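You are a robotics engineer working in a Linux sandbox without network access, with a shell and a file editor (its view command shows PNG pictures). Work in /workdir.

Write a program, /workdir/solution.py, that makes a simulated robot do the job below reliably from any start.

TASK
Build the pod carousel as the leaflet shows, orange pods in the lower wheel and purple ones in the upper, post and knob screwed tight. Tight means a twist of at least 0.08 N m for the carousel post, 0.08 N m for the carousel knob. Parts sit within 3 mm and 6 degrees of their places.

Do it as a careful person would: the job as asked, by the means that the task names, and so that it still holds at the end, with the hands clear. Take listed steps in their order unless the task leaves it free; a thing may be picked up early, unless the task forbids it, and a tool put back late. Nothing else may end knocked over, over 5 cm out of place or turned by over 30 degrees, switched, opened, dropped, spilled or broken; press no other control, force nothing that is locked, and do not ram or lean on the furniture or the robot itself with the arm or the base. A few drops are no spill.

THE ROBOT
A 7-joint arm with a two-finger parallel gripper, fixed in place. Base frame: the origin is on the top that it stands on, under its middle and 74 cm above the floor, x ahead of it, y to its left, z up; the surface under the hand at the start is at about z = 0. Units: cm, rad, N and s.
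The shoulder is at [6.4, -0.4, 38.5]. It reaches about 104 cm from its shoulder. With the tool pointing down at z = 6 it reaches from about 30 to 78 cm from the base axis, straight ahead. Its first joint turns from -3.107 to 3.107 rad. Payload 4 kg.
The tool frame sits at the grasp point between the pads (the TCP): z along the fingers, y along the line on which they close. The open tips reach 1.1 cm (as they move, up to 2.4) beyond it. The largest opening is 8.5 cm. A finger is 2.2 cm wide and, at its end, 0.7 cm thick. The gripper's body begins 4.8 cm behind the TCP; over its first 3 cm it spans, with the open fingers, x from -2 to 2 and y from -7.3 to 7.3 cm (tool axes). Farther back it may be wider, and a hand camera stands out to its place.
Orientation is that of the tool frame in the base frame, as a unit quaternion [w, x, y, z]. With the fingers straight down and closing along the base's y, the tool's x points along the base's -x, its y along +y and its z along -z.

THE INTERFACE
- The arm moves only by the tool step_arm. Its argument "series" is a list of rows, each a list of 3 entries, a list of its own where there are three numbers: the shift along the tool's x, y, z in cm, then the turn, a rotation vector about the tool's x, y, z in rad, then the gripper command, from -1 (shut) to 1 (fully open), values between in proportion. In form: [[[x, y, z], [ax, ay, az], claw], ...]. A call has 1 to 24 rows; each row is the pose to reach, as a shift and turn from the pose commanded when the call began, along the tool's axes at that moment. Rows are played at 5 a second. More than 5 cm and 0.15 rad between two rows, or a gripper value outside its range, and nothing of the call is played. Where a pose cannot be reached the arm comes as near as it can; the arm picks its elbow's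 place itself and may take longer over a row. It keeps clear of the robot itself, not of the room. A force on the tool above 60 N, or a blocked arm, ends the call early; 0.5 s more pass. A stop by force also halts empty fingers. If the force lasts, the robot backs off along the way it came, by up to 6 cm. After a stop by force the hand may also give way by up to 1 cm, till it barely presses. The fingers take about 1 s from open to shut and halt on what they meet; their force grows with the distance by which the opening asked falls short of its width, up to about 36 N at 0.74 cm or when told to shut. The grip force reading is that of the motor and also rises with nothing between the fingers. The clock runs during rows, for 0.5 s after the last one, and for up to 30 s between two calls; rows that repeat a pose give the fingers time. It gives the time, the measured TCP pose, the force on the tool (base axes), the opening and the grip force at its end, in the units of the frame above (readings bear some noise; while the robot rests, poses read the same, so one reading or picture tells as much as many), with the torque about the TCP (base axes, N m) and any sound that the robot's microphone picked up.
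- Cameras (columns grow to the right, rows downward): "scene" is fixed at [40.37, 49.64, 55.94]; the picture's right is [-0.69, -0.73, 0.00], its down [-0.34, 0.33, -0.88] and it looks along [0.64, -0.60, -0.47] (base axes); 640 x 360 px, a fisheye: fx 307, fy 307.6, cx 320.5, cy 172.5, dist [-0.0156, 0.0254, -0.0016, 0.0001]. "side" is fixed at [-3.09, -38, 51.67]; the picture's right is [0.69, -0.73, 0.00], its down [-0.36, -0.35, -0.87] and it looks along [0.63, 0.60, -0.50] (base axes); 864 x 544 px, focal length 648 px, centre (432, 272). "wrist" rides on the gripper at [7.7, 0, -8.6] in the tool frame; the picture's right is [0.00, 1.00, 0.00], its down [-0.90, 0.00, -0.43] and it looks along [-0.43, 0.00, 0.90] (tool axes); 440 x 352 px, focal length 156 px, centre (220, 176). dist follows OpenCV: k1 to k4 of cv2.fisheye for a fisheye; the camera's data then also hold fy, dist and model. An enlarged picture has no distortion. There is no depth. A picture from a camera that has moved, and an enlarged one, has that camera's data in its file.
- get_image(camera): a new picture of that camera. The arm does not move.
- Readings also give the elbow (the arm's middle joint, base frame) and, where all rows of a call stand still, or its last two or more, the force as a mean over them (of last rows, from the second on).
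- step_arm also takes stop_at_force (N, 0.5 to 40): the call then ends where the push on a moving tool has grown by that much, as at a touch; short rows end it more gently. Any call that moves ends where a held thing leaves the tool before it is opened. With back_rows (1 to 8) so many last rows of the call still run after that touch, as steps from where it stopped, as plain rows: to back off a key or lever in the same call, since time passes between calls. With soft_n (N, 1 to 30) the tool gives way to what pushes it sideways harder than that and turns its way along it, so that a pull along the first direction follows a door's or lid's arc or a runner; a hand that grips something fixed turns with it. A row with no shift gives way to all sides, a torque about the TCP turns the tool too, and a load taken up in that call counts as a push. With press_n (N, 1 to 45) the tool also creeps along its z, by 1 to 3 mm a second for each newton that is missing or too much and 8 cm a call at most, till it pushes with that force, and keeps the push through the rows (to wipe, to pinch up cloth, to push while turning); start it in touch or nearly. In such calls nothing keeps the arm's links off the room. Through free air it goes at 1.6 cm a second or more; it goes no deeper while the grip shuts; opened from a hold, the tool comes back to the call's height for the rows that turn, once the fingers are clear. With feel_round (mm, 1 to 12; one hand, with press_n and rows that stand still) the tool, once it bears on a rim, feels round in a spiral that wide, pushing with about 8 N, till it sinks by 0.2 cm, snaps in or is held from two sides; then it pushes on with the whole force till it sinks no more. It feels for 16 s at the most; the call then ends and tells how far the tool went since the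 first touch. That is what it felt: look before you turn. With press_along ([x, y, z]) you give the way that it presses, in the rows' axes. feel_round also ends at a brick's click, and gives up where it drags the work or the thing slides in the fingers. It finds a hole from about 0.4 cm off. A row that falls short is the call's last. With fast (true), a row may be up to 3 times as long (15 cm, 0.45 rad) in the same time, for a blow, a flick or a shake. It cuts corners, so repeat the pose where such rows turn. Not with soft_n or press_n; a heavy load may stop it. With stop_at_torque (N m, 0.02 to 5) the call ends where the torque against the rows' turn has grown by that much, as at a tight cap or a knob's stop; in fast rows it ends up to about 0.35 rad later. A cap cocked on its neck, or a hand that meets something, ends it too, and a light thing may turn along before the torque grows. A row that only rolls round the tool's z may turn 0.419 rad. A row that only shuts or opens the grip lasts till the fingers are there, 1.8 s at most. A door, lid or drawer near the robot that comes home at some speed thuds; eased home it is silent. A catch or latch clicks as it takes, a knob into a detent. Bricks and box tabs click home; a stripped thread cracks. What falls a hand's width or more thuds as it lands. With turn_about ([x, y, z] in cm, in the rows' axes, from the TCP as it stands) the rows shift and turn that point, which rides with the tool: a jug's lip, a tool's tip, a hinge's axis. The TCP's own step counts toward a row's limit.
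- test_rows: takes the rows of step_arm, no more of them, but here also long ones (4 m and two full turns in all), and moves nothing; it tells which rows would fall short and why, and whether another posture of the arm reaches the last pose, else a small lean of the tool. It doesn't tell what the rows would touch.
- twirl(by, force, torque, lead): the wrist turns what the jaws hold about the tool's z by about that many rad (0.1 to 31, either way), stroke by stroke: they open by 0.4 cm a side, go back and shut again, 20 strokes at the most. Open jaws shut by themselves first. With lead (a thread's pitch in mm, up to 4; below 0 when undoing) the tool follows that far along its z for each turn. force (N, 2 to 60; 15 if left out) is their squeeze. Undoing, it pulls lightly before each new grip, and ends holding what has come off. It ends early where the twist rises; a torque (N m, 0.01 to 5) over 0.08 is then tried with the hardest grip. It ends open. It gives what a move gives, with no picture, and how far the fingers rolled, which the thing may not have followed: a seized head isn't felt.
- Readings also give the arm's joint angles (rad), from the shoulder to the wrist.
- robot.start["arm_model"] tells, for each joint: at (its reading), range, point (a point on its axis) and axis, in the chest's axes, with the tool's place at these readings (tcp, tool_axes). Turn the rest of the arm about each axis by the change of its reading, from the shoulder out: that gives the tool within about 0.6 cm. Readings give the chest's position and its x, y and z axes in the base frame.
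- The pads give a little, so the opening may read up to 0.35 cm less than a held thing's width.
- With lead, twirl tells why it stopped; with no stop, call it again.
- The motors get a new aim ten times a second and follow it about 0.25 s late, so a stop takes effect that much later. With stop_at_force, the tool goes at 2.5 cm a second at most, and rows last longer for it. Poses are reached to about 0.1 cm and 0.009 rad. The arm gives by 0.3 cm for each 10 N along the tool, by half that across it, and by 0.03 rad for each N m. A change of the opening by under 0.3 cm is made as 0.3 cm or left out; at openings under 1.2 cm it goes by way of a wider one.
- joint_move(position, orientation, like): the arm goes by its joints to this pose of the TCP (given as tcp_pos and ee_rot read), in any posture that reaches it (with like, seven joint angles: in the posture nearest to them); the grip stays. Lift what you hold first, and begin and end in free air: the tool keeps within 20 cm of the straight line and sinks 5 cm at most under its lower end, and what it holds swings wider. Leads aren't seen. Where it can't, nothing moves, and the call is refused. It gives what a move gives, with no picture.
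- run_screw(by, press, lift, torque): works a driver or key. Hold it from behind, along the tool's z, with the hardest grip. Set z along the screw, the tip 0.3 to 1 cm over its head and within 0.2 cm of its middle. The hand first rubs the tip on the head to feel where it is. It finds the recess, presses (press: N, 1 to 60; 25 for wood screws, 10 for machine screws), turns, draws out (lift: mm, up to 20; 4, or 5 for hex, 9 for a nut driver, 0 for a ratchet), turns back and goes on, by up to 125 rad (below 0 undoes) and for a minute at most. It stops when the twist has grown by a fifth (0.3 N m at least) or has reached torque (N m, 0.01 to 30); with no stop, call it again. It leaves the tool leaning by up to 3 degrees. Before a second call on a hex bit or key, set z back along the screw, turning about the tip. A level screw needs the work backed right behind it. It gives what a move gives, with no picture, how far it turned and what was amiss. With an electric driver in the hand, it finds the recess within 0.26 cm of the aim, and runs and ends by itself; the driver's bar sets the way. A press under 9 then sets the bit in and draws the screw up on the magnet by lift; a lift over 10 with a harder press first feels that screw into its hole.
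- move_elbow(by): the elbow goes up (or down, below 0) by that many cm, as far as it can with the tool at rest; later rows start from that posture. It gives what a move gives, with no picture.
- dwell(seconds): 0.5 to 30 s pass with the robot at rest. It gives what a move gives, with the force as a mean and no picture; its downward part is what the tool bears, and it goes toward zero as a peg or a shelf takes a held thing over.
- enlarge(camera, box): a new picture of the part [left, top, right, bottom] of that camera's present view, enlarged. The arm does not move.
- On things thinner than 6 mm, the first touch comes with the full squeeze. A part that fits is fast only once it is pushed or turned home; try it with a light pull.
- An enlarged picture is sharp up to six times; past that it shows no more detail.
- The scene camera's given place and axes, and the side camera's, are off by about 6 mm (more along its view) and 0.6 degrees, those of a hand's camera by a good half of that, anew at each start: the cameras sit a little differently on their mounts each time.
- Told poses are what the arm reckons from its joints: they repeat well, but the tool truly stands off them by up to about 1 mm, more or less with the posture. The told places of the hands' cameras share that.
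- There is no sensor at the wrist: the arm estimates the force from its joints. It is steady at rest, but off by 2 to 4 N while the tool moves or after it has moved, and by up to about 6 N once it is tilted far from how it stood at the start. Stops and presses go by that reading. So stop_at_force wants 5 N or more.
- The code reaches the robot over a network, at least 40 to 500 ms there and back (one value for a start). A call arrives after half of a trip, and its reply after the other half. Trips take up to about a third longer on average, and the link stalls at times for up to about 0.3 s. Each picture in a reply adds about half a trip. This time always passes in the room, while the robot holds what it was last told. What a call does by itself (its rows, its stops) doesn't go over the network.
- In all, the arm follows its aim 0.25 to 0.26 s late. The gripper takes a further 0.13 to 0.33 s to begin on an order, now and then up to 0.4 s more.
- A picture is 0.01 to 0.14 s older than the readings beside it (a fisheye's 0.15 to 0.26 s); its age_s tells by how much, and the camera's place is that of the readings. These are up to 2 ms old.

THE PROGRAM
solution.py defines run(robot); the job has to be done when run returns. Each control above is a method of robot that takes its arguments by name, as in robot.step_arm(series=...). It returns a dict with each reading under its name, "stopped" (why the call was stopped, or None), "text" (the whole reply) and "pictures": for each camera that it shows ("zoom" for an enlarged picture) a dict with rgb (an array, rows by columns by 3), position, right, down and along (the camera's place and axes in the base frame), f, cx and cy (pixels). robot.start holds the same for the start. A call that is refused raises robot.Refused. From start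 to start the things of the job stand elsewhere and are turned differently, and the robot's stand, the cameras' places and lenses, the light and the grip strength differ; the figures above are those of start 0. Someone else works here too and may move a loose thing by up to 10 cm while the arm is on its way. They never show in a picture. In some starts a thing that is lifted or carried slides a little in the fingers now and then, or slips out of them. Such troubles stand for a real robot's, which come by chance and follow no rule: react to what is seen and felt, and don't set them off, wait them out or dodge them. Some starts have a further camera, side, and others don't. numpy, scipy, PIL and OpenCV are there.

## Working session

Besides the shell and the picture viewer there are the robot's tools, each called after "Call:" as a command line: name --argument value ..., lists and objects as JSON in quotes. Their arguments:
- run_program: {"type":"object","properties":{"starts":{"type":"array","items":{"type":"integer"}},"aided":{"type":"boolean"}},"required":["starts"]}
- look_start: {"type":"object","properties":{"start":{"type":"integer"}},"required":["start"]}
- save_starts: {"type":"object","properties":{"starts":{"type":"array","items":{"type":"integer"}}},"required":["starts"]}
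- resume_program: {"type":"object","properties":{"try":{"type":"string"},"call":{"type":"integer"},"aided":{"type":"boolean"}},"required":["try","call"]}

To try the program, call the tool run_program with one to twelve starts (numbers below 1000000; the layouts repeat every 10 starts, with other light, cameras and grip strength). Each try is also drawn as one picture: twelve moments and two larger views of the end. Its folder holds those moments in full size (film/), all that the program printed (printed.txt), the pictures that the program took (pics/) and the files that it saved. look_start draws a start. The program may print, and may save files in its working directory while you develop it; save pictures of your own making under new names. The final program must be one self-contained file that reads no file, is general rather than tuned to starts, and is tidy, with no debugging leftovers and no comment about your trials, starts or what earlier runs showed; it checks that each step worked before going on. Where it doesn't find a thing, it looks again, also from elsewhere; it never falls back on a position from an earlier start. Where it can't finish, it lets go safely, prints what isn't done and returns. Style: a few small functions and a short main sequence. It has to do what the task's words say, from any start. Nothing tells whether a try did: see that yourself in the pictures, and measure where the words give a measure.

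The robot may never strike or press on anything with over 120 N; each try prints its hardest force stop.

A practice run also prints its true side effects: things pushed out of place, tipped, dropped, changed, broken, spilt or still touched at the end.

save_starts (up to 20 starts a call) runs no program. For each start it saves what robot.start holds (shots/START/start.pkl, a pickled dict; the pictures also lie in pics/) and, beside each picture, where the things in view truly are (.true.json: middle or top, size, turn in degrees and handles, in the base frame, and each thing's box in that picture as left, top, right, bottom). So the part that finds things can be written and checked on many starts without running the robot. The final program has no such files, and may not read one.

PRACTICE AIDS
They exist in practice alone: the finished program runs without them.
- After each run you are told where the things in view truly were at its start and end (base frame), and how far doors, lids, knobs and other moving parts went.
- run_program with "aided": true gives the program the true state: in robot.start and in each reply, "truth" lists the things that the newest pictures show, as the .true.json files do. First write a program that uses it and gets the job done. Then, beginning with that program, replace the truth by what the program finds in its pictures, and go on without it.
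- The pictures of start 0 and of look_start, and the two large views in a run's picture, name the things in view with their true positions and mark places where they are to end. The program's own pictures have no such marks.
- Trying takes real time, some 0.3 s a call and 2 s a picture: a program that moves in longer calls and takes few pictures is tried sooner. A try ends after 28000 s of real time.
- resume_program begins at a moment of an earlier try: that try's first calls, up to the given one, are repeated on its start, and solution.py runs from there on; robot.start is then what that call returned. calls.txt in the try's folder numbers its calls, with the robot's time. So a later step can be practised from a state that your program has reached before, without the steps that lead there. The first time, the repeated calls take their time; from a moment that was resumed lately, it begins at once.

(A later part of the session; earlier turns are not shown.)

```bash
cd /workdir; cat src/d_room.py
```

```text
# ---------------------------------------------------------------- what stands where

REACH, FINE = 125, 4
GROUND = box(np.arange(-REACH, REACH) + 0.5, np.arange(-REACH, REACH) + 0.5, [0])
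TALL = np.where(norm(GROUND, axis=1) < 52, 28, 70)
BASE = [skin(PLATE, 3), pillar(0, 0, 12.1, 1.3), pillar(0, 0, 8.5, 7)]
ROBOT = BASE + [pillar(6, 0, 6.5, 70), pillar(-5.5, 17, 4, 90)]


def as_map(values):
    return values.reshape(2 * REACH, -1).astype(np.uint8)


class Room:
    """The carousel so far, the loose parts, and which squares of the table have been seen bare.

    doubted: sightings that did not hold. missed: parts as they were before they went. fallen: those still to look after.
    upset: the shapes that may lie otherwise than usual. eyes: the places from which the table has been searched.
    """

    def __init__(self, stack, wood, leaflets=()):
        self.stack, self.wood, self.leaflets = stack, wood, leaflets
        self.loose, self.doubted, self.missed, self.fallen, self.eyes, self.upset = [], [], [], [], [], set()
        self.oddness, self.weight = np.ones(len(GROUND)), np.full(len(GROUND), 1e-9)
        self.table = self.floor = np.zeros(len(GROUND), bool)

    def see(self, view):
        """Takes in a picture: forgets what has gone, adds what is new and marks the bare table."""
        scale = view.focal / view.eye[2]
        tint = tints(view, self.wood)
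        odd = np.max([tint['grey'], tint['green'], tint['purple'], tint['brass'] - 0.3], 0)
        base = view.paint(BASE, 0.3 * scale) & (np.maximum(tint['purple'], tint['brass']) < 0.5)
        hidden = view.hand_mask() | view.paint(pieces_of(self.stack), 0.6 * scale) | base
        for thing in list(self.loose):
            mask = view.paint(thing.pieces)
            if mask.sum() > 60 and view.inside(view.project(np.vstack(thing.pieces))).all() and not hidden[mask].any():
                if np.mean(odd[mask] > 0.4) < 0.05:
                    self.loose.remove(thing)
                    self.missed.append(thing)
        sharp = [thing for thing in self.loose if thing.blur < 1.3 * norm(thing.middle - view.eye) / view.focal]
        for thing in detect(view, self.wood, hidden, sharp + self.doubted, SHAPES[1:], self.upset):
            self.add(thing)
        covered = view.paint(pieces_of(self.loose + self.stack), 0.6 * scale)
        hidden |= view.paint([carry(pose, np.vstack([LEAFLET, STAND])) for pose in self.leaflets], 0.4 * scale)
        self.mark(view, np.where(covered, 0.2, odd.clip(0, 1)), np.where(covered, 0.01, ~hidden))

    def mark(self, view, odd, trust):
        """Blends into the map how unlike the table each pixel is; near and trusted pixels count most."""
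        pixels, distance = view.project(GROUND), norm(GROUND - view.eye, axis=1)
        near = np.flatnonzero(view.inside(pixels) & (distance < 2.2 * view.eye[2]))
        column, row = pixels[near].round().astype(int).T
        weight = view.eye[2] ** 2 / distance[near] ** 4 * trust[row, column]
        self.weight[near] += weight
        self.oddness[near] += (odd[row, column] - self.oddness[near]) * weight / self.weight[near]

    def add(self, thing):
        rivals = [old for old in self.loose if norm(old.middle - thing.middle) < least_gap(old.shape, thing.shape)]
        if all(thing.match > old.match - 0.1 * (old.shape is thing.shape) for old in rivals):
            self.loose = [old for old in self.loose if old not in rivals] + [thing]
            under = KDTree(np.vstack(thing.pieces) * [1, 1, 0]).query(GROUND, distance_upper_bound=3)[0] < 3
            self.oddness[under] = np.minimum(self.oddness[under], 0.2)

    def note_fall(self, part):
        self.upset.add(part.shape)
        self.missed.append(part)
        self.fallen.append(part)

    def like(self, part):
        """The loose things of the part's shape at the part's place."""
        return [thing for thing in self.loose if thing.shape is part.shape and norm(thing.middle - part.middle) < 2.5]

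    def mapped(self, views):
        """Takes in views all round; outlines the table, and the open floor beyond the near edge that the leaflet faces."""
        for view in views:
            self.see(view)
        distance = norm(GROUND, axis=1)
        wood = cv2.morphologyEx(as_map((self.oddness < 0.22) & (distance > 22)), cv2.MORPH_OPEN, disc(2))
        bare, tiled = np.any(blobs(wood, 150), 0).ravel(), (self.oddness > 0.25) & (self.oddness < 0.85)
        beyond = (GROUND @ circle(180).T).astype(np.float32)
        beyond -= beyond[bare].max(0)
        length = np.minimum((beyond[bare] > -4).sum(0), (abs(beyond[tiled] - 2) < 2).sum(0))
        length *= beyond[distance.argmin()] > (-35 if self.leaflets else -22)
        for pose in self.leaflets:
            length *= circle(180) @ pose[:3, 1] < -0.8
        self.table, front = beyond.max(1) < 1, length.argmax()
        self.floor = (beyond[:, front] > -1) & (beyond[:, [front - 45, front - 135]].max(1) < 0) & length.any()
        return self

    def find_leaflet(self, views):
        """Finds the leaflet near the foot: roughly by its lower edge on the map, then by its outline in the views."""
        def oddness(xs, ys):
            cells = carry(poses, box(xs, ys, [0]))[..., :2] + REACH - 0.5
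            return map_coordinates(self.oddness.reshape(2 * REACH, -1), np.moveaxis(cells, -1, 0), order=1).mean(-1)

        def outline(x, blur):
            pose, corners = rough @ shift([*x[:2], 0]) @ turn(Z, x[2] * DEG), LEAFLET
            points, ahead = (carry(pose, np.linspace(corners[:-1], corners[1:], 50)[part].reshape(-1, 3))
                             for part in (np.s_[:-1], np.s_[1:]))
            steps = []
            for view in views:
                pixels = view.project(points)
                way, shown = view.project(ahead) - pixels, view.inside(pixels) & ~view.behind_robot(points)
                if shown.any():
                    steps.extend(view.edge(pixels[None, shown], across(way[shown]), blur)[0])
            return np.mean(steps or 0)

        odd, front = as_map(self.oddness > 0.45), np.linspace(-20, 20, 9)
        border = (widen(odd, 1) & widen(1 - odd, 1)).ravel() & (norm(GROUND - self.stack[0].middle, axis=1) < 38)
        poses = (shift(GROUND[border])[:, None] @ turn(Z, np.arange(0, 360, 3) * DEG)).reshape(-1, 4, 4)
        ends = [oddness([20 * s, 18.5 * s], [1.2, 2]) - oddness([22.3 * s, 24 * s], [0.4, 1.4]) for s in (-1, 1)]
        rough, x = poses[np.min([oddness(front, [1.2, 3]) - oddness(front, [-0.5, -2]), *ends], 0).argmax()], np.zeros(3)
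        for blur in (4.0, 2.0, 1.0):
            start = {'initial_simplex': x + 0.2 * blur * np.eye(4, 3), 'maxfev': 40}
            x = minimize(lambda x: -outline(x, blur), x, method='Nelder-Mead', options=start).x
        return [rough @ shift([*x[:2], 0]) @ turn(Z, x[2] * DEG)] if outline(x, 1.0) > 0.42 else []

    def relief(self, without=None, also=()):
        pieces = pieces_of(thing for thing in [*self.loose, *self.stack, *also] if thing is not without)
        return Relief(ROBOT + pieces, self.leaflets, ((self.oddness > 0.45) | ~self.table) & ~self.floor)

    def clearings(self):
        """For each square of the table, the distance to anything but bare table."""
        return distances((self.oddness < 0.33) & (self.relief().at(GROUND, 1) == 0) & self.table & ~self.floor)


def least_gap(shape, other):
    """How far apart the middles of two sightings must be for them to be two things."""
    if shape is other:
        return 5 if shape is POST else 3
    return 1.5 if POST in (shape, other) else 2.3


def distances(free):
    return cv2.distanceTransform(cv2.medianBlur(as_map(free), 3), cv2.DIST_L2, 5).ravel()


def tops(pieces):
    """A fine map of how high these convex pieces reach."""
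    heights = np.zeros((2 * REACH * FINE,) * 2, np.float32)
    for piece in sorted(pieces, key=lambda piece: piece[:, 2].max()):
        corners = ((piece[:, 1::-1] + REACH) * FINE - 0.5) * 16
        cv2.fillConvexPoly(heights, cv2.convexHull(corners.astype(np.int32)), float(piece[:, 2].max()), cv2.LINE_8, 4)
    return heights


def lookup(heights, points):
    index = ((points[..., :2] + REACH) * FINE).astype(int).clip(0, len(heights) - 1)
    return heights[index[..., 0], index[..., 1]]


class Relief:
    """Heights over the table, in layers: known things with three margins, and unknown ground with two."""

    def __init__(self, pieces, leaflets, odd):
        self.pieces, self.leaflets, heights = pieces, leaflets, tops(pieces)
        odd = cv2.medianBlur(as_map(odd & (self.to_leaflet(GROUND) > 2.2)), 3)
        odd[REACH - 14:REACH + 14, REACH - 15:REACH + 24] = 0
        large = cv2.morphologyEx(cv2.morphologyEx(odd, cv2.MORPH_CLOSE, disc(2)), cv2.MORPH_OPEN, disc(3))
        unknown = np.maximum(5 * odd, as_map(TALL) * large)
        self.maps = [cv2.dilate(heights, disc(margin * FINE)) for margin in (0, 0.5, 1.25)]
        self.maps += [cv2.dilate(unknown, disc(margin)).repeat(FINE, 0).repeat(FINE, 1) for margin in (0, 3)]

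    def at(self, points, layer):
        return lookup(self.maps[layer], points)

    def sheltered(self, points):
        """Which points lie in the free space under something that overhangs."""
        floor = cv2.dilate(tops([piece for piece in self.pieces if piece[:, 2].min() < 3]), disc(0.3 * FINE))
        hanging = [piece * [1, 1, -1] + 99 * Z for piece in self.pieces if piece[:, 2].min() >= 3]
        roof = 99 - cv2.dilate(tops(hanging), disc(1.25 * FINE))
        return (lookup(floor, points) + 0.1 < points[..., 2]) & (points[..., 2] + 0.4 < lookup(roof, points) % 99)

    def to_leaflet(self, points):
        """How far points are from the leaflet and its stand."""
        for pose in self.leaflets:
            x, y, z = np.moveaxis(carry(inv(pose), points), -1, 0)
            return np.max([abs(x) - 21, 0.5 * (z - 0.4) - 0.866 * y, z - 26.5, y - 19.5], 0)
        return np.full(points.shape[:-1], 99.0)

    def crowding(self, points):
        """For each set of points: infinite if it touches something known, else a cost for coming near things."""
        sunk = [self.at(points, layer) - points[..., 2] for layer in range(5)]
        cost = 1.5 * (sunk[1].max(-1) > -0.08) + 0.5 * (sunk[2].max(-1) > -0.08)
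        cost += sum(weight * np.sqrt(np.maximum(depth, 0).sum(-1)) for weight, depth in zip((1.0, 0.07), sunk[3:]))
        cost += np.interp(self.to_leaflet(points).min(-1), [-2, 0, 1.5], [50, 3, 0], left=np.inf)
        return np.where(sunk[0].max(-1) > -0.08, np.inf, cost)

    def danger(self, points):
        """How many points in transit come into the space to be left round things; those that may touch count far more."""
        z, leaflet = points[..., 2], self.to_leaflet(points)
        near = (np.maximum(self.at(points, 2), self.at(points, 4)) + 1.2 > z) | (leaflet < 1.5)
        return near.sum() + 30 * ((np.maximum(self.at(points, 0), self.at(points, 3)) > z) | (leaflet < 0)).sum()
```

```bash
cd /workdir; cat src/c_find.py; cat src/b_see.py
```

```text
# ---------------------------------------------------------------- finding things

def tints(view, wood):
    """For each colour of the parts, how far each pixel leans toward it: about 0 on the table, 1 on such a part."""
    smooth = cv2.GaussianBlur(view.image, (0, 0), 0.7)
    red, yellow = smooth[..., 1] - wood[0], smooth[..., 2] - wood[1]
    grey, warm = -red / 0.26 - yellow / 0.48, red / 0.4 + yellow
    return {'grey': grey, 'black': grey, 'orange': warm, 'brass': warm,
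            'green': np.minimum(-red / 0.4, (yellow - red) / 0.28), 'purple': np.minimum(red - yellow, -yellow) / 0.55}


def has_colour(view, thing, wood, tint):
    """Whether the thing's place in the view has its colour, and the surroundings have not."""
    scale = view.focal / norm(thing.middle - view.eye)
    mask = view.paint(thing.pieces)
    around = widen(mask, scale) & ~widen(mask, 0.3 * scale)
    light, red, yellow = np.median(view.image[mask], 0) - [np.median(view.image[around, 0]), *wood]
    inner, outer = (np.percentile(tint[thing.shape.colour][area], share) for area, share in ((mask, 80), (around, 70)))
    shade = {'orange': red > 0.42 * yellow, 'brass': red < 0.42 * yellow, 'black': light < -0.45, 'grey': light > -0.75}
    return outer < 0.55 and inner - outer > 0.45 and shade.get(thing.shape.colour, True)


def blobs(mask, least):
    count, labels, stats, _ = cv2.connectedComponentsWithStats(mask.astype(np.uint8))
    return [labels == k for k in range(1, count) if stats[k, cv2.CC_STAT_AREA] >= least]


def long_axis(blob):
    """The blob's centre and the direction in which it is longest."""
    pixels = np.argwhere(blob)[:, ::-1]
    return pixels.mean(0), np.linalg.eigh(np.cov(pixels.T))[1][:, 1]


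def splits(blob, masks, least):
    """The blob and then, in case it is made of things that touch, its halves and what the masks leave of it by then."""
    yield blob
    centre, main = long_axis(blob)
    side = (np.indices(blob.shape[::-1]).T - centre) @ main > 0
    yield from blobs(blob & side, least) + blobs(blob & ~side, least)
    if np.any([mask[blob] for mask in masks]):
        yield from blobs(blob & ~np.any(masks, 0), least)


def guesses(view, blob, shape, tilt):
    """The two likeliest ways in which the part, at this tilt, could lie so as to make the blob."""
    centre, main = long_axis(blob)
    yaw = heading(view.on_level(centre + main, 1) - view.on_level(centre, 1))
    turns = range(0, 90, 10) if shape is WHEEL else range(0, 360, 180 if shape is POST else 30) if tilt % 180 else [0]
    shares = (0.3, 0.4, 0.5, 0.6) if shape is POST else (0.6,) if len(turns) > 1 else (0.4, 0.6, 0.8, 1)
    found = []
    for extra, share in product(turns, shares):
        thing = resting(shape, tilt, yaw + extra * DEG, (0, 0))
        anchor = thing.point((1 - share if tilt == 180 else share) * shape.height)
        thing.pose = shift(view.on_level(centre, anchor[2]) - anchor) @ thing.pose
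        scale = view.focal / norm(thing.middle - view.eye)
        mask = view.paint(thing.pieces)
        filled = blob.sum() / (mask.sum() + 1)
        if scale < (1.8 if shape is FOOT else 4) or not (0.15 if shape.colour == 'grey' else 0.3) < filled < 1.6:
            break
        if widen(mask, 0.6 * scale)[blob].mean() > 0.85:
            points, normals, share_seen = visible_edges(view, [thing])
            if share_seen > 0.85:
                found.append((view.edge(view.project(points)[None], normals, 2.0).mean(), extra, thing))
    found.sort(key=lambda guess: -guess[0])
    return [thing for _, _, thing in found[:1] + [guess for guess in found if guess[1] != found[0][1]][:1]]


def settle(view, thing, slack, others=()):
    """Fits a thing along the table and in its turn, or in every way if it lies askew. Returns how well it matches."""
    sight = thing.middle - view.eye
    if thing.askew:
        slacks, axes = (1, 1, 4, 0.5, 0.5, 0.5), turn(Z, heading(sight)) @ turn(Y, np.arccos(sight[2] / norm(sight)))
    else:
        spin = 2 / thing.shape.height if thing.lying else 0.25 * (thing.shape is WHEEL)
        lengthwise = 2.5 if thing.lying and thing.shape is POST else 1
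        slacks, axes = (lengthwise, 1, 0, 0, 0, spin), turn(Z, heading(thing.pose[:3, 2]))
    thing.match, thing.blur = fit(view, [thing], np.multiply(slack, slacks), others, axes), norm(sight) / view.focal
    return thing.match


def explain(view, blob, wanted, wood, tint):
    """The one of the wanted parts that makes the blob best, if any does."""
    fits = [thing for shape, tilt in wanted for thing in guesses(view, blob, shape, tilt)
            if settle(view, thing, 0.3) > 0.25 and settle(view, thing, 0.1) > shape.least
            and view.paint(thing.pieces, 3)[blob].mean() > 0.8 and has_colour(view, thing, wood, tint)]
    return max(fits, key=lambda thing: thing.match, default=None)


def detect(view, wood, hidden, known, shapes, upset=()):
    """Parts of these shapes in the view, apart from known ones and hidden pixels. Upset shapes may lie in any way."""
    tint = tints(view, wood)
    plain = (tint['green'] < 0.5) & (tint['purple'] < 0.5)
    dark = view.image[..., 0] < np.median(view.image[..., 0]) - 0.5
    seeds = [(tint['green'] > 0.5, ['green']), (tint['purple'] > 0.5, ['purple']),
             (tint['brass'] > 0.6, ['orange', 'brass']), (plain & dark & (tint['grey'] > 0.5), ['black']),
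             (plain & (tint['grey'] > 0.7), ['black', 'grey']), (plain & (tint['grey'] > 0.35), ['grey'])]
    scale = view.focal / view.eye[2]
    masks, least, found = [view.paint(thing.pieces, 0.4 * scale) for thing in known], max(15, 1.2 * scale ** 2), []
    for seed, colours in seeds:
        wanted = [(shape, tilt) for shape in shapes if shape.colour in colours
                  for tilt in shape.rests[:None if shape in upset else 1]]
        seed = cv2.morphologyEx((seed & ~hidden).astype(np.uint8), cv2.MORPH_CLOSE, np.ones((3, 3)))
        for whole in blobs(seed if blobs(seed, 30000) else binary_fill_holes(seed), least):
            around = widen(whole, 1.2 * scale) & ~widen(whole, 0.4 * scale) & ~hidden
            if (tint['grey'][around] < 0.55).sum() <= 0.45 * around.sum():
                continue
            for blob in splits(whole, masks, least) if any(shape in upset for shape, _ in wanted) else [whole]:
                if all(mask[blob].mean() < 0.85 for mask in masks) and (thing := explain(view, blob, wanted, wood, tint)):
                    found.append(thing)
                    masks.append(view.paint(thing.pieces, 0.4 * scale))
    return found


def strays(view, wood, shape, known):
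    """Blobs of a pod's colour that lie against known things, but that none of these accounts for."""
    scale, tint = view.focal / view.eye[2], tints(view, wood)[shape.colour]
    alike = [thing for thing in known if thing.shape is shape or (thing.shape, shape) == (BEARING, ORANGE)]
    seed = binary_fill_holes(tint > (1.05 if shape is ORANGE else 0.6)) & ~view.paint(pieces_of(alike), 0.3 * scale)
    near = view.paint(pieces_of(known), 0.5 * scale)
    seed = cv2.morphologyEx(seed.astype(np.uint8), cv2.MORPH_OPEN, disc(0.4 * scale))
    return [blob for blob in blobs(seed, 5 * scale ** 2) if near[blob].any() and blob.sum() < 150 * scale ** 2]


def askew_guesses(view, blob, shape, others):
    """Ways in which a pod could lie at some height, so as to make the blob where the others do not hide it, best first."""
    centre, hidden = long_axis(blob)[0], view.paint(pieces_of(others)) | view.hand_mask()
    worth, found = np.pad(np.where(blob, 1, np.where(hidden, -0.2, -1)).astype(np.float32)[::4, ::4], 8), []
    for level, tilt in product((2.1, 4.5, 7.5, 11, 14.5), (0, 45, 82, 110, 145, 180)):
        for yaw in range(0, 360, 20) if tilt % 180 else [0]:
            pose = shift(view.on_level(centre, level)) @ turn(Z, yaw * DEG) @ turn(Y, tilt * DEG) @ up(-2.4)
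            mask = view.paint(Thing(shape, pose).pieces)[::4, ::4].astype(np.float32)
            _, overlap, _, step = cv2.minMaxLoc(cv2.matchTemplate(worth, mask, cv2.TM_CCORR))
            move = view.on_level(centre + 4 * np.subtract(step, 8), level) - view.on_level(centre, level)
            found.append(Thing(shape, shift(move) @ pose, overlap, askew=True))
    return sorted(found, key=lambda thing: -thing.match)


def explain_askew(view, blob, shape, others):
    """The pod that makes the blob, if it may be half hidden and lie in any way, also on top of other things."""
    fits = []
    for thing in askew_guesses(view, blob, shape, others)[:24]:
        if settle(view, thing, 0.25, others) > 0.3 and settle(view, thing, 0.08, others) > shape.least:
            for tilt in shape.rests:
                rest = resting(shape, tilt, heading(thing.pose[:3, 2]), view.on_level(view.project([thing.middle])[0], 2.15))
                if norm(rest.middle - thing.middle) < 1.5 and norm(rest.pose[:3, 2] - thing.pose[:3, 2]) < 0.2:
                    thing = rest if settle(view, rest, 0.1, others) > thing.match - 0.08 else thing
            shown = view.paint(thing.pieces, 3)[blob].mean() > 0.9 and visible_edges(view, [thing], others)[2] > 0.55
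            if shown and thing.middle[2] > 1.9:
                fits.append(thing)
    return max(fits, key=lambda thing: thing.match, default=None)


# ---------------------------------------------------------------- pictures

class View:
    """A wrist picture with its camera's pose, as logarithms of brightness, red over green and green over blue."""

    def __init__(self, picture, tool, opening, mount=np.eye(4), datum=np.eye(4)):
        self.told = shift(picture['position'])
        self.told[:3, :3] = np.transpose([picture['right'], picture['down'], picture['along']])
        self.focal, self.centre = picture['f'], np.array([picture['cx'], picture['cy']]) - 0.5
        self.tool, self.opening, self.camera = tool, opening, datum @ self.told @ mount
        logs = np.log(cv2.GaussianBlur(picture['rgb'].astype(np.float32), (0, 0), 0.7) + 4)
        self.image = np.dstack([logs.mean(2), logs[..., 0] - logs[..., 1], logs[..., 1] - logs[..., 2]])
        self.size = self.image.shape[:2]
        self.slopes = {}

    @property
    def eye(self):
        return place_of(self.camera)

    def project(self, points):
        v = carry(inv(self.camera), points)
        return self.centre + self.focal * v[..., :2] / np.maximum(v[..., 2:], 0.3)

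    def on_level(self, pixel, z):
        ray = self.camera[:3, :3] @ [*(pixel - self.centre), self.focal]
        return self.eye + ray * (z - self.eye[2]) / min(ray[2], -1e-3)

    def inside(self, pixels, margin=2):
        return ((pixels > margin) & (pixels < np.array(self.size[::-1]) - 1 - margin)).all(-1)

    def paint(self, pieces, grow=0):
        """The pixels that these convex pieces cover."""
        mask = np.zeros(self.size, np.uint8)
        for piece in pieces:
            ahead = piece[(piece - self.eye) @ self.camera[:3, 2] > 0.5]
            if len(ahead):
                corners = np.clip(self.project(ahead), -3000, 3000) * 16
                cv2.fillConvexPoly(mask, cv2.convexHull(corners.astype(np.int32)), 1, cv2.LINE_8, 4)
        return widen(mask, grow)

    def hand_mask(self):
        return self.paint([carry(self.tool, box(*spans)) for spans in hand_boxes(self.opening)], 0.045 * self.focal)

    def behind_robot(self, points):
        back = inv(self.tool)
        return (behind(carry(back, points), carry(back, [self.eye])[0], hand_boxes(self.opening))
                | behind(points, self.eye, [PLATE]))

    def edge(self, pixels, normals, blur):
        """From 0 to 1: how plain a step in colour lies across the normals at these pixels."""
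        if blur not in self.slopes:
            smooth = cv2.GaussianBlur(self.image * np.float32([1, 2.5, 2]), (0, 0), blur)
            self.slopes[blur] = [cv2.Sobel(smooth, -1, k, 1 - k, scale=(blur + 0.5) / 3.2) for k in (1, 0)]
        pixels = pixels.astype(np.float32)
        change = sum(cv2.remap(slope, pixels, None, cv2.INTER_LINEAR) * normals[:, k, None].astype(np.float32)
                     for k, slope in enumerate(self.slopes[blur]))
        step = np.sqrt(np.einsum('ijk,ijk->ij', change, change))
        return step / (step + 0.6)


def behind(points, eye, boxes):
    """Which of the points the boxes hide from an eye."""
    points = points[:, None, :, None]
    with np.errstate(invalid='ignore', divide='ignore'):
        cuts = (np.array(boxes) - points) / (eye[:, None] - points)
    return (np.maximum(cuts.min(3).max(2), 0) < np.minimum(cuts.max(3).min(2), 1)).any(1)


def disc(radius):
    return cv2.getStructuringElement(cv2.MORPH_ELLIPSE, (2 * int(round(radius)) + 1,) * 2)


def widen(mask, pixels):
    return cv2.dilate(mask.astype(np.uint8), disc(pixels)) > 0


def across(ways):
    return ways[:, ::-1] * [1, -1] / (norm(ways, axis=1, keepdims=True) + 1e-12)


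def visible_edges(view, things, others=()):
    """The things' edge points that the view shows, their normals in the picture, and their share of all edge points."""
    points, ahead = [], []
    for thing in things:
        at, tangent = thing.shape.outline(carry(inv(thing.pose), [view.eye])[0])
        points.append(carry(thing.pose, at))
        ahead.append(carry(thing.pose, at + 0.01 * tangent))
    some = slice(None, None, sum(map(len, points)) // 500 + 1)
    points, ahead = np.vstack(points)[some], np.vstack(ahead)[some]
    own = ~np.any([thing.hides(points, view.eye) for thing in things], 0)
    points, ahead = points[own], ahead[own]
    pixels = view.project(points)
    shown = view.inside(pixels) & ~view.behind_robot(points)
    for other in others:
        shown &= ~other.hides(points, view.eye)
    return points[shown], across((view.project(ahead) - pixels)[shown]), shown.sum() / max(len(shown), 1)


def fit(view, things, slack, others=(), axes=np.eye(4)):
    """Moves the things, as one body, onto the view's edges. Returns how well they then match.

    slack: how far they may be off, as three shifts and three turns along the axes.
    """
    random = np.random.default_rng(0)
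    slack = np.array(slack, float)
    spread = np.diag(slack)
    for _ in range(5):
        points, normals, _ = visible_edges(view, things, others)
        if len(points) < 20:
            return 0.0
        frame = shift(things[0].middle - place_of(axes)) @ axes
        pixels = view.project(points)
        nudges = frame @ shift(np.eye(6, 3) * 1e-4) @ turn(np.eye(6, 3, -3) * 1e-4) @ inv(frame)
        motion = (view.project(carry(nudges, points)) - pixels) / 1e-4
        best = np.zeros(6)
        for _ in range(3):
            tries = best + random.standard_normal((200, 6)) @ spread
            moves = np.tensordot(tries, motion, 1)
            reach = (moves * normals).sum(2).std(0).mean()
            blur = 2.0 ** np.clip(np.round(np.log2(reach / 2 + 1e-6)), 0, 3)
            elite = tries[np.argsort(-view.edge(pixels + moves, normals, blur).mean(1))[:30]]
            best = elite.mean(0)
            spread = np.linalg.cholesky(0.8 * np.cov(elite.T) + 0.2 * spread.T @ spread + 1e-14 * np.eye(6)).T
        for thing in things:
            thing.pose = frame @ shift(best[:3]) @ turn(best[3:]) @ inv(frame) @ thing.pose
    return match(view, things, others)


def match(view, things, others=()):
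    """From 0 to 1: how well the things' edges lie on those of the view."""
    points, normals, _ = visible_edges(view, things, others)
    if len(points) < 20:
        return 0.0
    gap = max(2.0, 0.09 * view.focal / norm(things[0].middle - view.eye))
    before, at, after = view.edge(view.project(points) + np.multiply.outer([-gap, 0, gap], normals), normals, 1.0)
    return float(np.mean((at > 0.1) & (at > before) & (at > after)) + at.mean() + np.percentile(at, 25)) / 3
```

```bash
cd /workdir; sed -n 225,310p src/f_job.py; cat tmp/x80.py; cat lib.py; grep -n "least" src/a_geom.py
```

```text
    return score > 0.41


def inspect(arm):
    """Looks whether the last parts are on the carousel, from up to three sides, and strikes out those that are not."""
    room, eyes = arm.room, []
    wheels = [k for k, thing in enumerate(room.stack) if thing.shape is WHEEL]
    doubtful = {len(room.stack) - 1, *range(wheels[-1] + 1 if wheels else 99, len(room.stack))} - {0}
    for _ in range(3):
        view = locate_carousel(arm, eyes)
        doubtful = {k for k in doubtful if not shows(view, room.stack[k], room.stack + arm.load)}
        if not doubtful:
            return
    for k in sorted(doubtful, reverse=True):
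        room.note_fall(room.stack.pop(k))
    raise Retry('a part is missing from the carousel')


def look_after(arm, part):
    """Looks where a part has fallen: on the table, and on the carousel if that was under it."""
    room = arm.room
    look_round(arm, part.middle * [1, 1, 0], part.shape)
    if norm((part.middle - room.stack[0].middle)[:2]) < 9 + part.shape.radius:
        locate_carousel(arm, [])
        if part.shape is still_to_do(room.stack)[0]:
            seats = carousel_seats(room.stack, part.shape)
            landed = Thing(part.shape, seats.poses[norm(place_of(seats.poses - part.pose), axis=1).argmin()], 0.5)
            if norm((landed.middle - part.middle)[:2]) < 1.5 and shows(arm.zoom([landed], 3), landed, room.stack):
                (room.loose if seats.screwed else room.stack).append(landed)
        inspect(arm)


# ---------------------------------------------------------------- planning holds and places

SPINS = np.arange(0, 360, 15) * DEG
HOVER, LIFT, CLEAR = 7.0, 2.5, 1.5
POST_TOP = 14.95


def tips_level(tools, width):
    return carry(tools, box((-1.1, 1.1), (-width / 2 - 1.15, width / 2 + 1.15), [tip(width)]))[..., 2].min(1)


def grasps(part, fine=False):
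    """The tool poses that close across the part, with the finger tips just clear of what lies under them."""
    axis, (height, width) = part.pose[:3, 2], part.grip
    if part.lying:
        yaws, rolls = heading(axis) + np.array([0, np.pi]), np.arange(-24, 25, 12) * DEG
        heights = (3.5, 6, 9) if part.shape is POST else [height]
    else:
        step = 90 if part.shape is WHEEL else 5 if fine else 15
        yaws, rolls, heights = heading(part.pose[:3, 0]) + np.arange(45, 405, step) * DEG, [0], [height]
    yaw, roll, lean, height = box(yaws, rolls, np.arange(-60, 71, 5 if fine else 10) * DEG, heights).T
    tools = shift(place_of(part.pose @ up(height))) @ turn(Z, yaw) @ turn(X, roll) @ pointing(0, lean) @ up(1.1 - tip(width))
    rise = np.maximum(0, (1.05 if part.shape is WHEEL else 0.2) - tips_level(tools, width))
    return (up(rise) @ tools)[rise < 1.1 * (np.cos(lean) + abs(np.sin(lean))) - 0.3]


def hold_of(tool, part):
    """The part's pose in the hand. A round part counts as turned about its axis until it is square to the fingers."""
    hold = inv(tool) @ part.pose
    return hold if part.shape is WHEEL else hold @ turn(Z, -np.arctan2(hold[1, 0], hold[1, 1]))


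def rate(relief, tools, opening, rise):
    """The cost of working at these tool poses and of rising from them."""
    cost = strain(tools, rise) + 1.5 * (1 + tools[:, 2, 2]) + 0.5 * np.maximum(-tools[:, 2, 0], 0) + 25 * abs(tools[:, 2, 1])
    some = np.isfinite(cost)
    cost[some] += relief.crowding(carry(tools[some], hand_points(round(opening, 1))))
    return cost


def awkwardness(relief, part, slant=np.pi):
    """The least cost of taking a part with the hand at most so far off its axis."""
    tools = grasps(part)
    tools = tools[tools[:, :3, 2] @ part.pose[:3, 2] <= -np.cos(slant)]
    return rate(relief, tools, part.grip[1] + 0.9, HOVER).min()


@dataclass
class Seats:
    """Poses at which a part may be put down, their costs, and the length of the straight way down to them."""
    poses: np.ndarray
    costs: np.ndarray
    run_in: float
    screwed: bool = False

def yaws(tag):
    d={t['name'][9:]:t for t in D.truth if t['name'] in('carousel foot','carousel post','carousel knob')}
    if len(d)==3 or 'foot' in d and 'post' in d: log('YAW',tag,'foot',d['foot']['centre'][:2],'%.0f'%d['foot']['yaw'],'post-foot %.0f'%((d['post']['yaw']-d['foot']['yaw'])%360),'knob-post %.0f'%((d['knob']['yaw']-d['post']['yaw'])%360) if 'knob' in d else '')
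    else: log('YAW',tag,list(d))
_twirl,_leave,_tighten=twirl,leave,tighten
D.lost=set(); D.ok=False; D.mode=None
def twirl(arm,shape,by,force,torque):
    if D.mode is None: D.mode=int(D.rng.integers(4))
    yaws('before %s'%torque); r=_twirl(arm,shape,by,force,torque); yaws('after %s'%torque)
    if by>1 and shape not in D.lost and D.mode==(0 if shape is POST else 1):
        D.lost.add(shape); log('FORCED loss'); arm.grip(shape.grip[1]+1); arm.line(arm.aim@shift([-2.3 if shape is POST else -3.3,0,0]))
    return r
def tighten(arm,shape):
    r=_tighten(arm,shape); log('TIGHTEN',shape.name,r)
    if r:
        arm.robot.twirl(by=-0.7,force=40,torque=0.08,lead=-THREADS[shape][0]); yaws('after untwist')
        arm.read(arm.robot.twirl(by=0.5,force=40,torque=0.15,lead=THREADS[shape][0])); arm.aim=arm.pose; yaws('after reference')
    return r
traced('return_to')
exec(open('/workdir/v.py').read().split("\nif __name__")[0])
exec(open('/workdir/tmp/t25.py').read().split("\nif __name__")[0].split("\n",1)[1])
import re
def wire(im,v,B,k,col):
    for a in B:
        for b in B:
            if (abs(a-b)>1e-6).sum()==1:
                P=np.linspace(a,b,30); z=carry(inv(v.camera),P)[:,2]; u=((v.project(P[z>3])+.5)*k).astype(np.int32)
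                if len(u)>1: cv2.polylines(im,[u],False,col,1,cv2.LINE_AA)
def tagged(runs,tag):
    for run in runs:
        for d in sorted(glob.glob(f'/workdir/runs/{run}*')):
            if not os.path.exists(d+'/views.pkl'): continue
            R=load(d.split('/')[-1])
            for l in open(d+'/trace.txt'):
                m=re.search(r'= (%s) .*?pic(\d+)'%tag,l)
                if m and int(m[2]) in R: r=R[int(m[2])]; r['run']=d.split('/')[-1]; r['tag']=m[1]; yield r
def true_of(r,th):
    c=[t for t in r['truth'] if NAMES.get(t['name']) is th.shape]
    return min(c,key=lambda t:norm(th.middle-t['centre'])) if c else None
def at_view(run,pic,step=None):
    r=load(run)[pic]; arm=restore(f'/workdir/runs/{run}*/state_{step or r["step"]}_*')
    arm.room.loose=[Thing(BY[n],p,.5) for n,p in r['loose']]; arm.room.stack=[Thing(BY[n],p,.5) for n,p in r['stack']]
    arm.aim=arm.pose=r['tool']; arm.q=joints(arm.aim); arm.opening=r['opening']
    arm.held=Thing(BY[r['load'][0][0]],inv(r['tool'])@r['load'][0][1]) if r['load'] else None
    return arm
12:from scipy.optimize import least_squares, minimize
76:    least: how well it has to match a picture to count as seen.
79:    def __init__(self, name, colour, section, rests=(0,), grip=None, grip_over=None, least=0.33, cup=None):
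82:        self.height, self.least = max(z for _, z in section), least
146:    return Shape(name, colour, section, (0, 82, 180), (3.7, 4.8), (3.2, 4.55), least=0.42)
```

```bash
cd /workdir; ls runs | tail -20; d=$(ls -d runs/033*108*); echo $d; grep -n -E "pic(2[5-9]|3[0-9]|4[0-9])\b" $d/trace.txt | cut -c1-220 | head -60; sed -n 70,175p src/a_geom.py
```

```text
028_start218
028_start219
028_start224
028_start226
029_start213
030_start213
031_start210
032_start213
033_start101
033_start106
033_start108
033_start155
033_start158
033_start210
033_start211
033_start212
033_start213
033_start217
033_start219
033_start224
runs/033_start108
42:51 130   = confirm <post [28.27  6.73  1.12] m0.37> pic25 m0.37 err[ 0.27 -0.17  0.02] tilt 94/94
60:61 148    = check_hold 0.00 pic27 hold [-0.35  0.    1.97] axis [-0.91  0.    0.4 ] err[ 0.1  -0.09  0.1 ] tilt 94/94
65:63 163   = check_hold 0.00 pic28 hold [-0.35  0.    1.97] axis [-0.91  0.    0.4 ] err[ 0.17 -0.06  0.1 ] tilt 94/94
88:72 184   = confirm <post [50.51 46.56  1.12] m0.33> pic30 m0.33 err[ 1.11 -1.04  0.02] tilt 94/94
94:76 194   = confirm None pic32 m0.10 
98:79 197    = confirm None pic34 m0.04 
101:82 202    = confirm None pic36 m0.05 

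class Shape:
    """A part made of turned bodies, each given by its section as (radius, height) corners, anticlockwise.

    rests: the tilts in degrees at which it can lie, the usual one first.
    grip: how far up its axis it is held and how wide it is there. grip_over: the same when it stands on its head.
    least: how well it has to match a picture to count as seen.
    """

    def __init__(self, name, colour, section, rests=(0,), grip=None, grip_over=None, least=0.33, cup=None):
        self.name, self.colour, self.rests, self.grip, self.grip_over = name, colour, rests, grip, grip_over or grip
        bodies = [(np.zeros(3), section)] + [(at, cup) for at in (CUPS if cup else ())]
        self.height, self.least = max(z for _, z in section), least
        self.cones = np.array([[*at[:2], *a, *b] for at, s in bodies for a, b in zip(s, s[1:] + s[:1]) if a[0] + b[0]])
        rims = [self.rim(at, *corners) for at, s in bodies for corners in zip(s[-1:] + s, s, s[1:] + s[:1]) if corners[1][0]]
        self.rims = [np.concatenate(column) for column in zip(*rims)]
        self.pieces = [np.vstack([[x, y, 0] + r * circle(20) + z * Z for r, z in ((r0, z0), (r1, z1))])
                       for x, y, r0, z0, r1, z1 in self.cones if z1 > z0]
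        self.pieces += [box((0, 3), (-0.5, 0.5), (0, 0.8)) @ turn(Z, k * 90 * DEG)[:3, :3] for k in range(4 if cup else 0)]
        self.hull = np.vstack(self.pieces)
        self.radius = norm(self.hull[:, :2], axis=1).max()

    @staticmethod
    def rim(at, before, corner, after):
        """Points round a corner of the section, their tangents, the normals on both sides and whether it is sharp."""
        ring = circle(max(16, int(30 * corner[0])))
        sides = [np.subtract(b, a) / norm(np.subtract(b, a)) for a, b in ((before, corner), (corner, after))]
        sharp = np.full(len(ring), sides[0] @ sides[1] < 0.8)
        return (at + corner[0] * ring + corner[1] * Z, np.cross(Z, ring), *(dz * ring - dr * Z for dr, dz in sides), sharp)

    def outline(self, eye):
        """Points and tangents of the edges that face an eye, all in the part's frame."""
        points, tangents, first, second, sharp = self.rims
        front = [((eye - points) * normal).sum(1) > 0 for normal in (first, second)]
        shown = (front[0] != front[1]) | (sharp & front[0])
        points, tangents = [points[shown]], [tangents[shown]]
        for x, y, r0, z0, r1, z1 in self.cones:
            v = eye - [x, y, z0]
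            cosine = ((z1 - z0) * r0 + (r1 - r0) * v[2]) / ((z1 - z0) * norm(v[:2]) + 1e-9)
            if z1 > z0 and abs(cosine) < 1:
                count = int(np.ceil(np.hypot(r1 - r0, z1 - z0) / 0.2))
                for angle in heading(v) + np.arccos(cosine) * np.array([-1, 1]):
                    out = np.cos(angle) * X + np.sin(angle) * Y
                    side = (r1 - r0) * out + (z1 - z0) * Z
                    points.append([x, y, z0] + r0 * out + np.outer((np.arange(count) + 0.5) / count, side))
                    tangents.append(np.tile(side / norm(side), (count, 1)))
        return np.vstack(points), np.vstack(tangents)

    def hides(self, points, eye):
        """Which of the points the part hides from an eye, all in the part's frame."""
        x, y, r0, z0, r1, z1 = self.cones.T[:, None]
        way = (eye - points) / norm(eye - points, axis=1, keepdims=True)
        px, py, pz, dx, dy, dz = (column[:, None] for column in (*points.T, *way.T))
        px, py, pz, dr, dh = px - x, py - y, pz - z0, r1 - r0, z1 - z0 + 1e-4
        radius, growth = r0 - 0.02 * np.sign(z1 - z0) + pz * dr / dh, dz * dr / dh
        a, b, c = dx * dx + dy * dy - growth ** 2, px * dx + py * dy - radius * growth, px * px + py * py - radius ** 2
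        with np.errstate(invalid='ignore', divide='ignore'):
            far = (np.sqrt(b * b - a * c) * np.array([-1, 1])[:, None, None] - b) / a
            along = (pz + far * dz) / dh
            return ((far > 0.1) & (along > 0) & (along < 1)).any((0, 2))


def box(*spans):
    return np.array(list(product(*spans)), float)


def pillar(x, y, radius, height):
    return np.vstack([[x, y, z] + radius * circle(24) for z in (0, height)])


def tube(radius, height):
    return [(0.74, 0), (radius, 0), (radius, height), (0.74, height)]


def pod(name, colour):
    section = [(0, 0), (1.82, 0), (2.28, 4.32), (2.52, 4.32), (2.52, 4.42), (0, 4.42)]
    return Shape(name, colour, section, (0, 82, 180), (3.7, 4.8), (3.2, 4.55), least=0.42)


CUPS = 5.5 * circle(4)
FOOT = Shape('foot', 'black', [(0, 0), (5.8, 0), (6, 0.3), (6, 1), (1.6, 1.85), (0.4, 1.85), (0.4, 2.8), (0, 2.8)])
POST = Shape('post', 'grey', [(0, 0), (1.48, 0), (1.48, 1.4), (0.69, 1.4), (0.69, 11.77), (0.51, 12.1), (0.26, 12.1),
                              (0.26, 13.1), (0, 13.1)], (94, 0), (9, 1.4))
BEARING = Shape('bearing', 'brass', tube(1.88, 1.2), (0,), (0.6, 3.8))
WHEEL = Shape('wheel', 'green', tube(1.39, 2.4), (0,), (1.8, 2.8),
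              cup=[(0, 0), (2.44, 0), (2.6, 1.62), (2.29, 1.62), (2.1, 0.37), (0, 0.37)])
SLEEVE = Shape('sleeve', 'grey', tube(1.3, 4.4), (0, 90), (2.8, 2.6))
KNOB = Shape('knob', 'black', [(0, 0), (1, 0), (1, 1.2), (0.83, 1.83), (0.83, 2.6), (1.68, 3.13), (1.68, 4.24), (1.41, 4.8),
                               (0, 4.8)], (78, 0, 180), (3.7, 3.4))
PODS = ORANGE, PURPLE = pod('orange pod', 'orange'), pod('purple pod', 'purple')
SHAPES = [FOOT, POST, BEARING, WHEEL, SLEEVE, KNOB, ORANGE, PURPLE]
CAROUSEL = Shape('carousel', None, [(0, 0), (8.1, 0), (8.1, 16), (0, 16)])
LEAFLET = np.array([(-21, 15, 26.4), (-21, 0, 0.4), (21, 0, 0.4), (21, 15, 26.4)])
STAND = box((-21, 21), (0, 19.5), [0])
PLATE = ((-9, 12.1), (-13, 21.7), (6.8, 10))   # the robot's base plate, which overhangs the table


@dataclass(eq=False)
class Thing:
    """A part at a pose. blur: the cm to a pixel where it was last seen. askew: whether it lies on more than the table."""
    shape: Shape
    pose: np.ndarray
    match: float = 0.0
    blur: float = 9.0
    askew: bool = False
```

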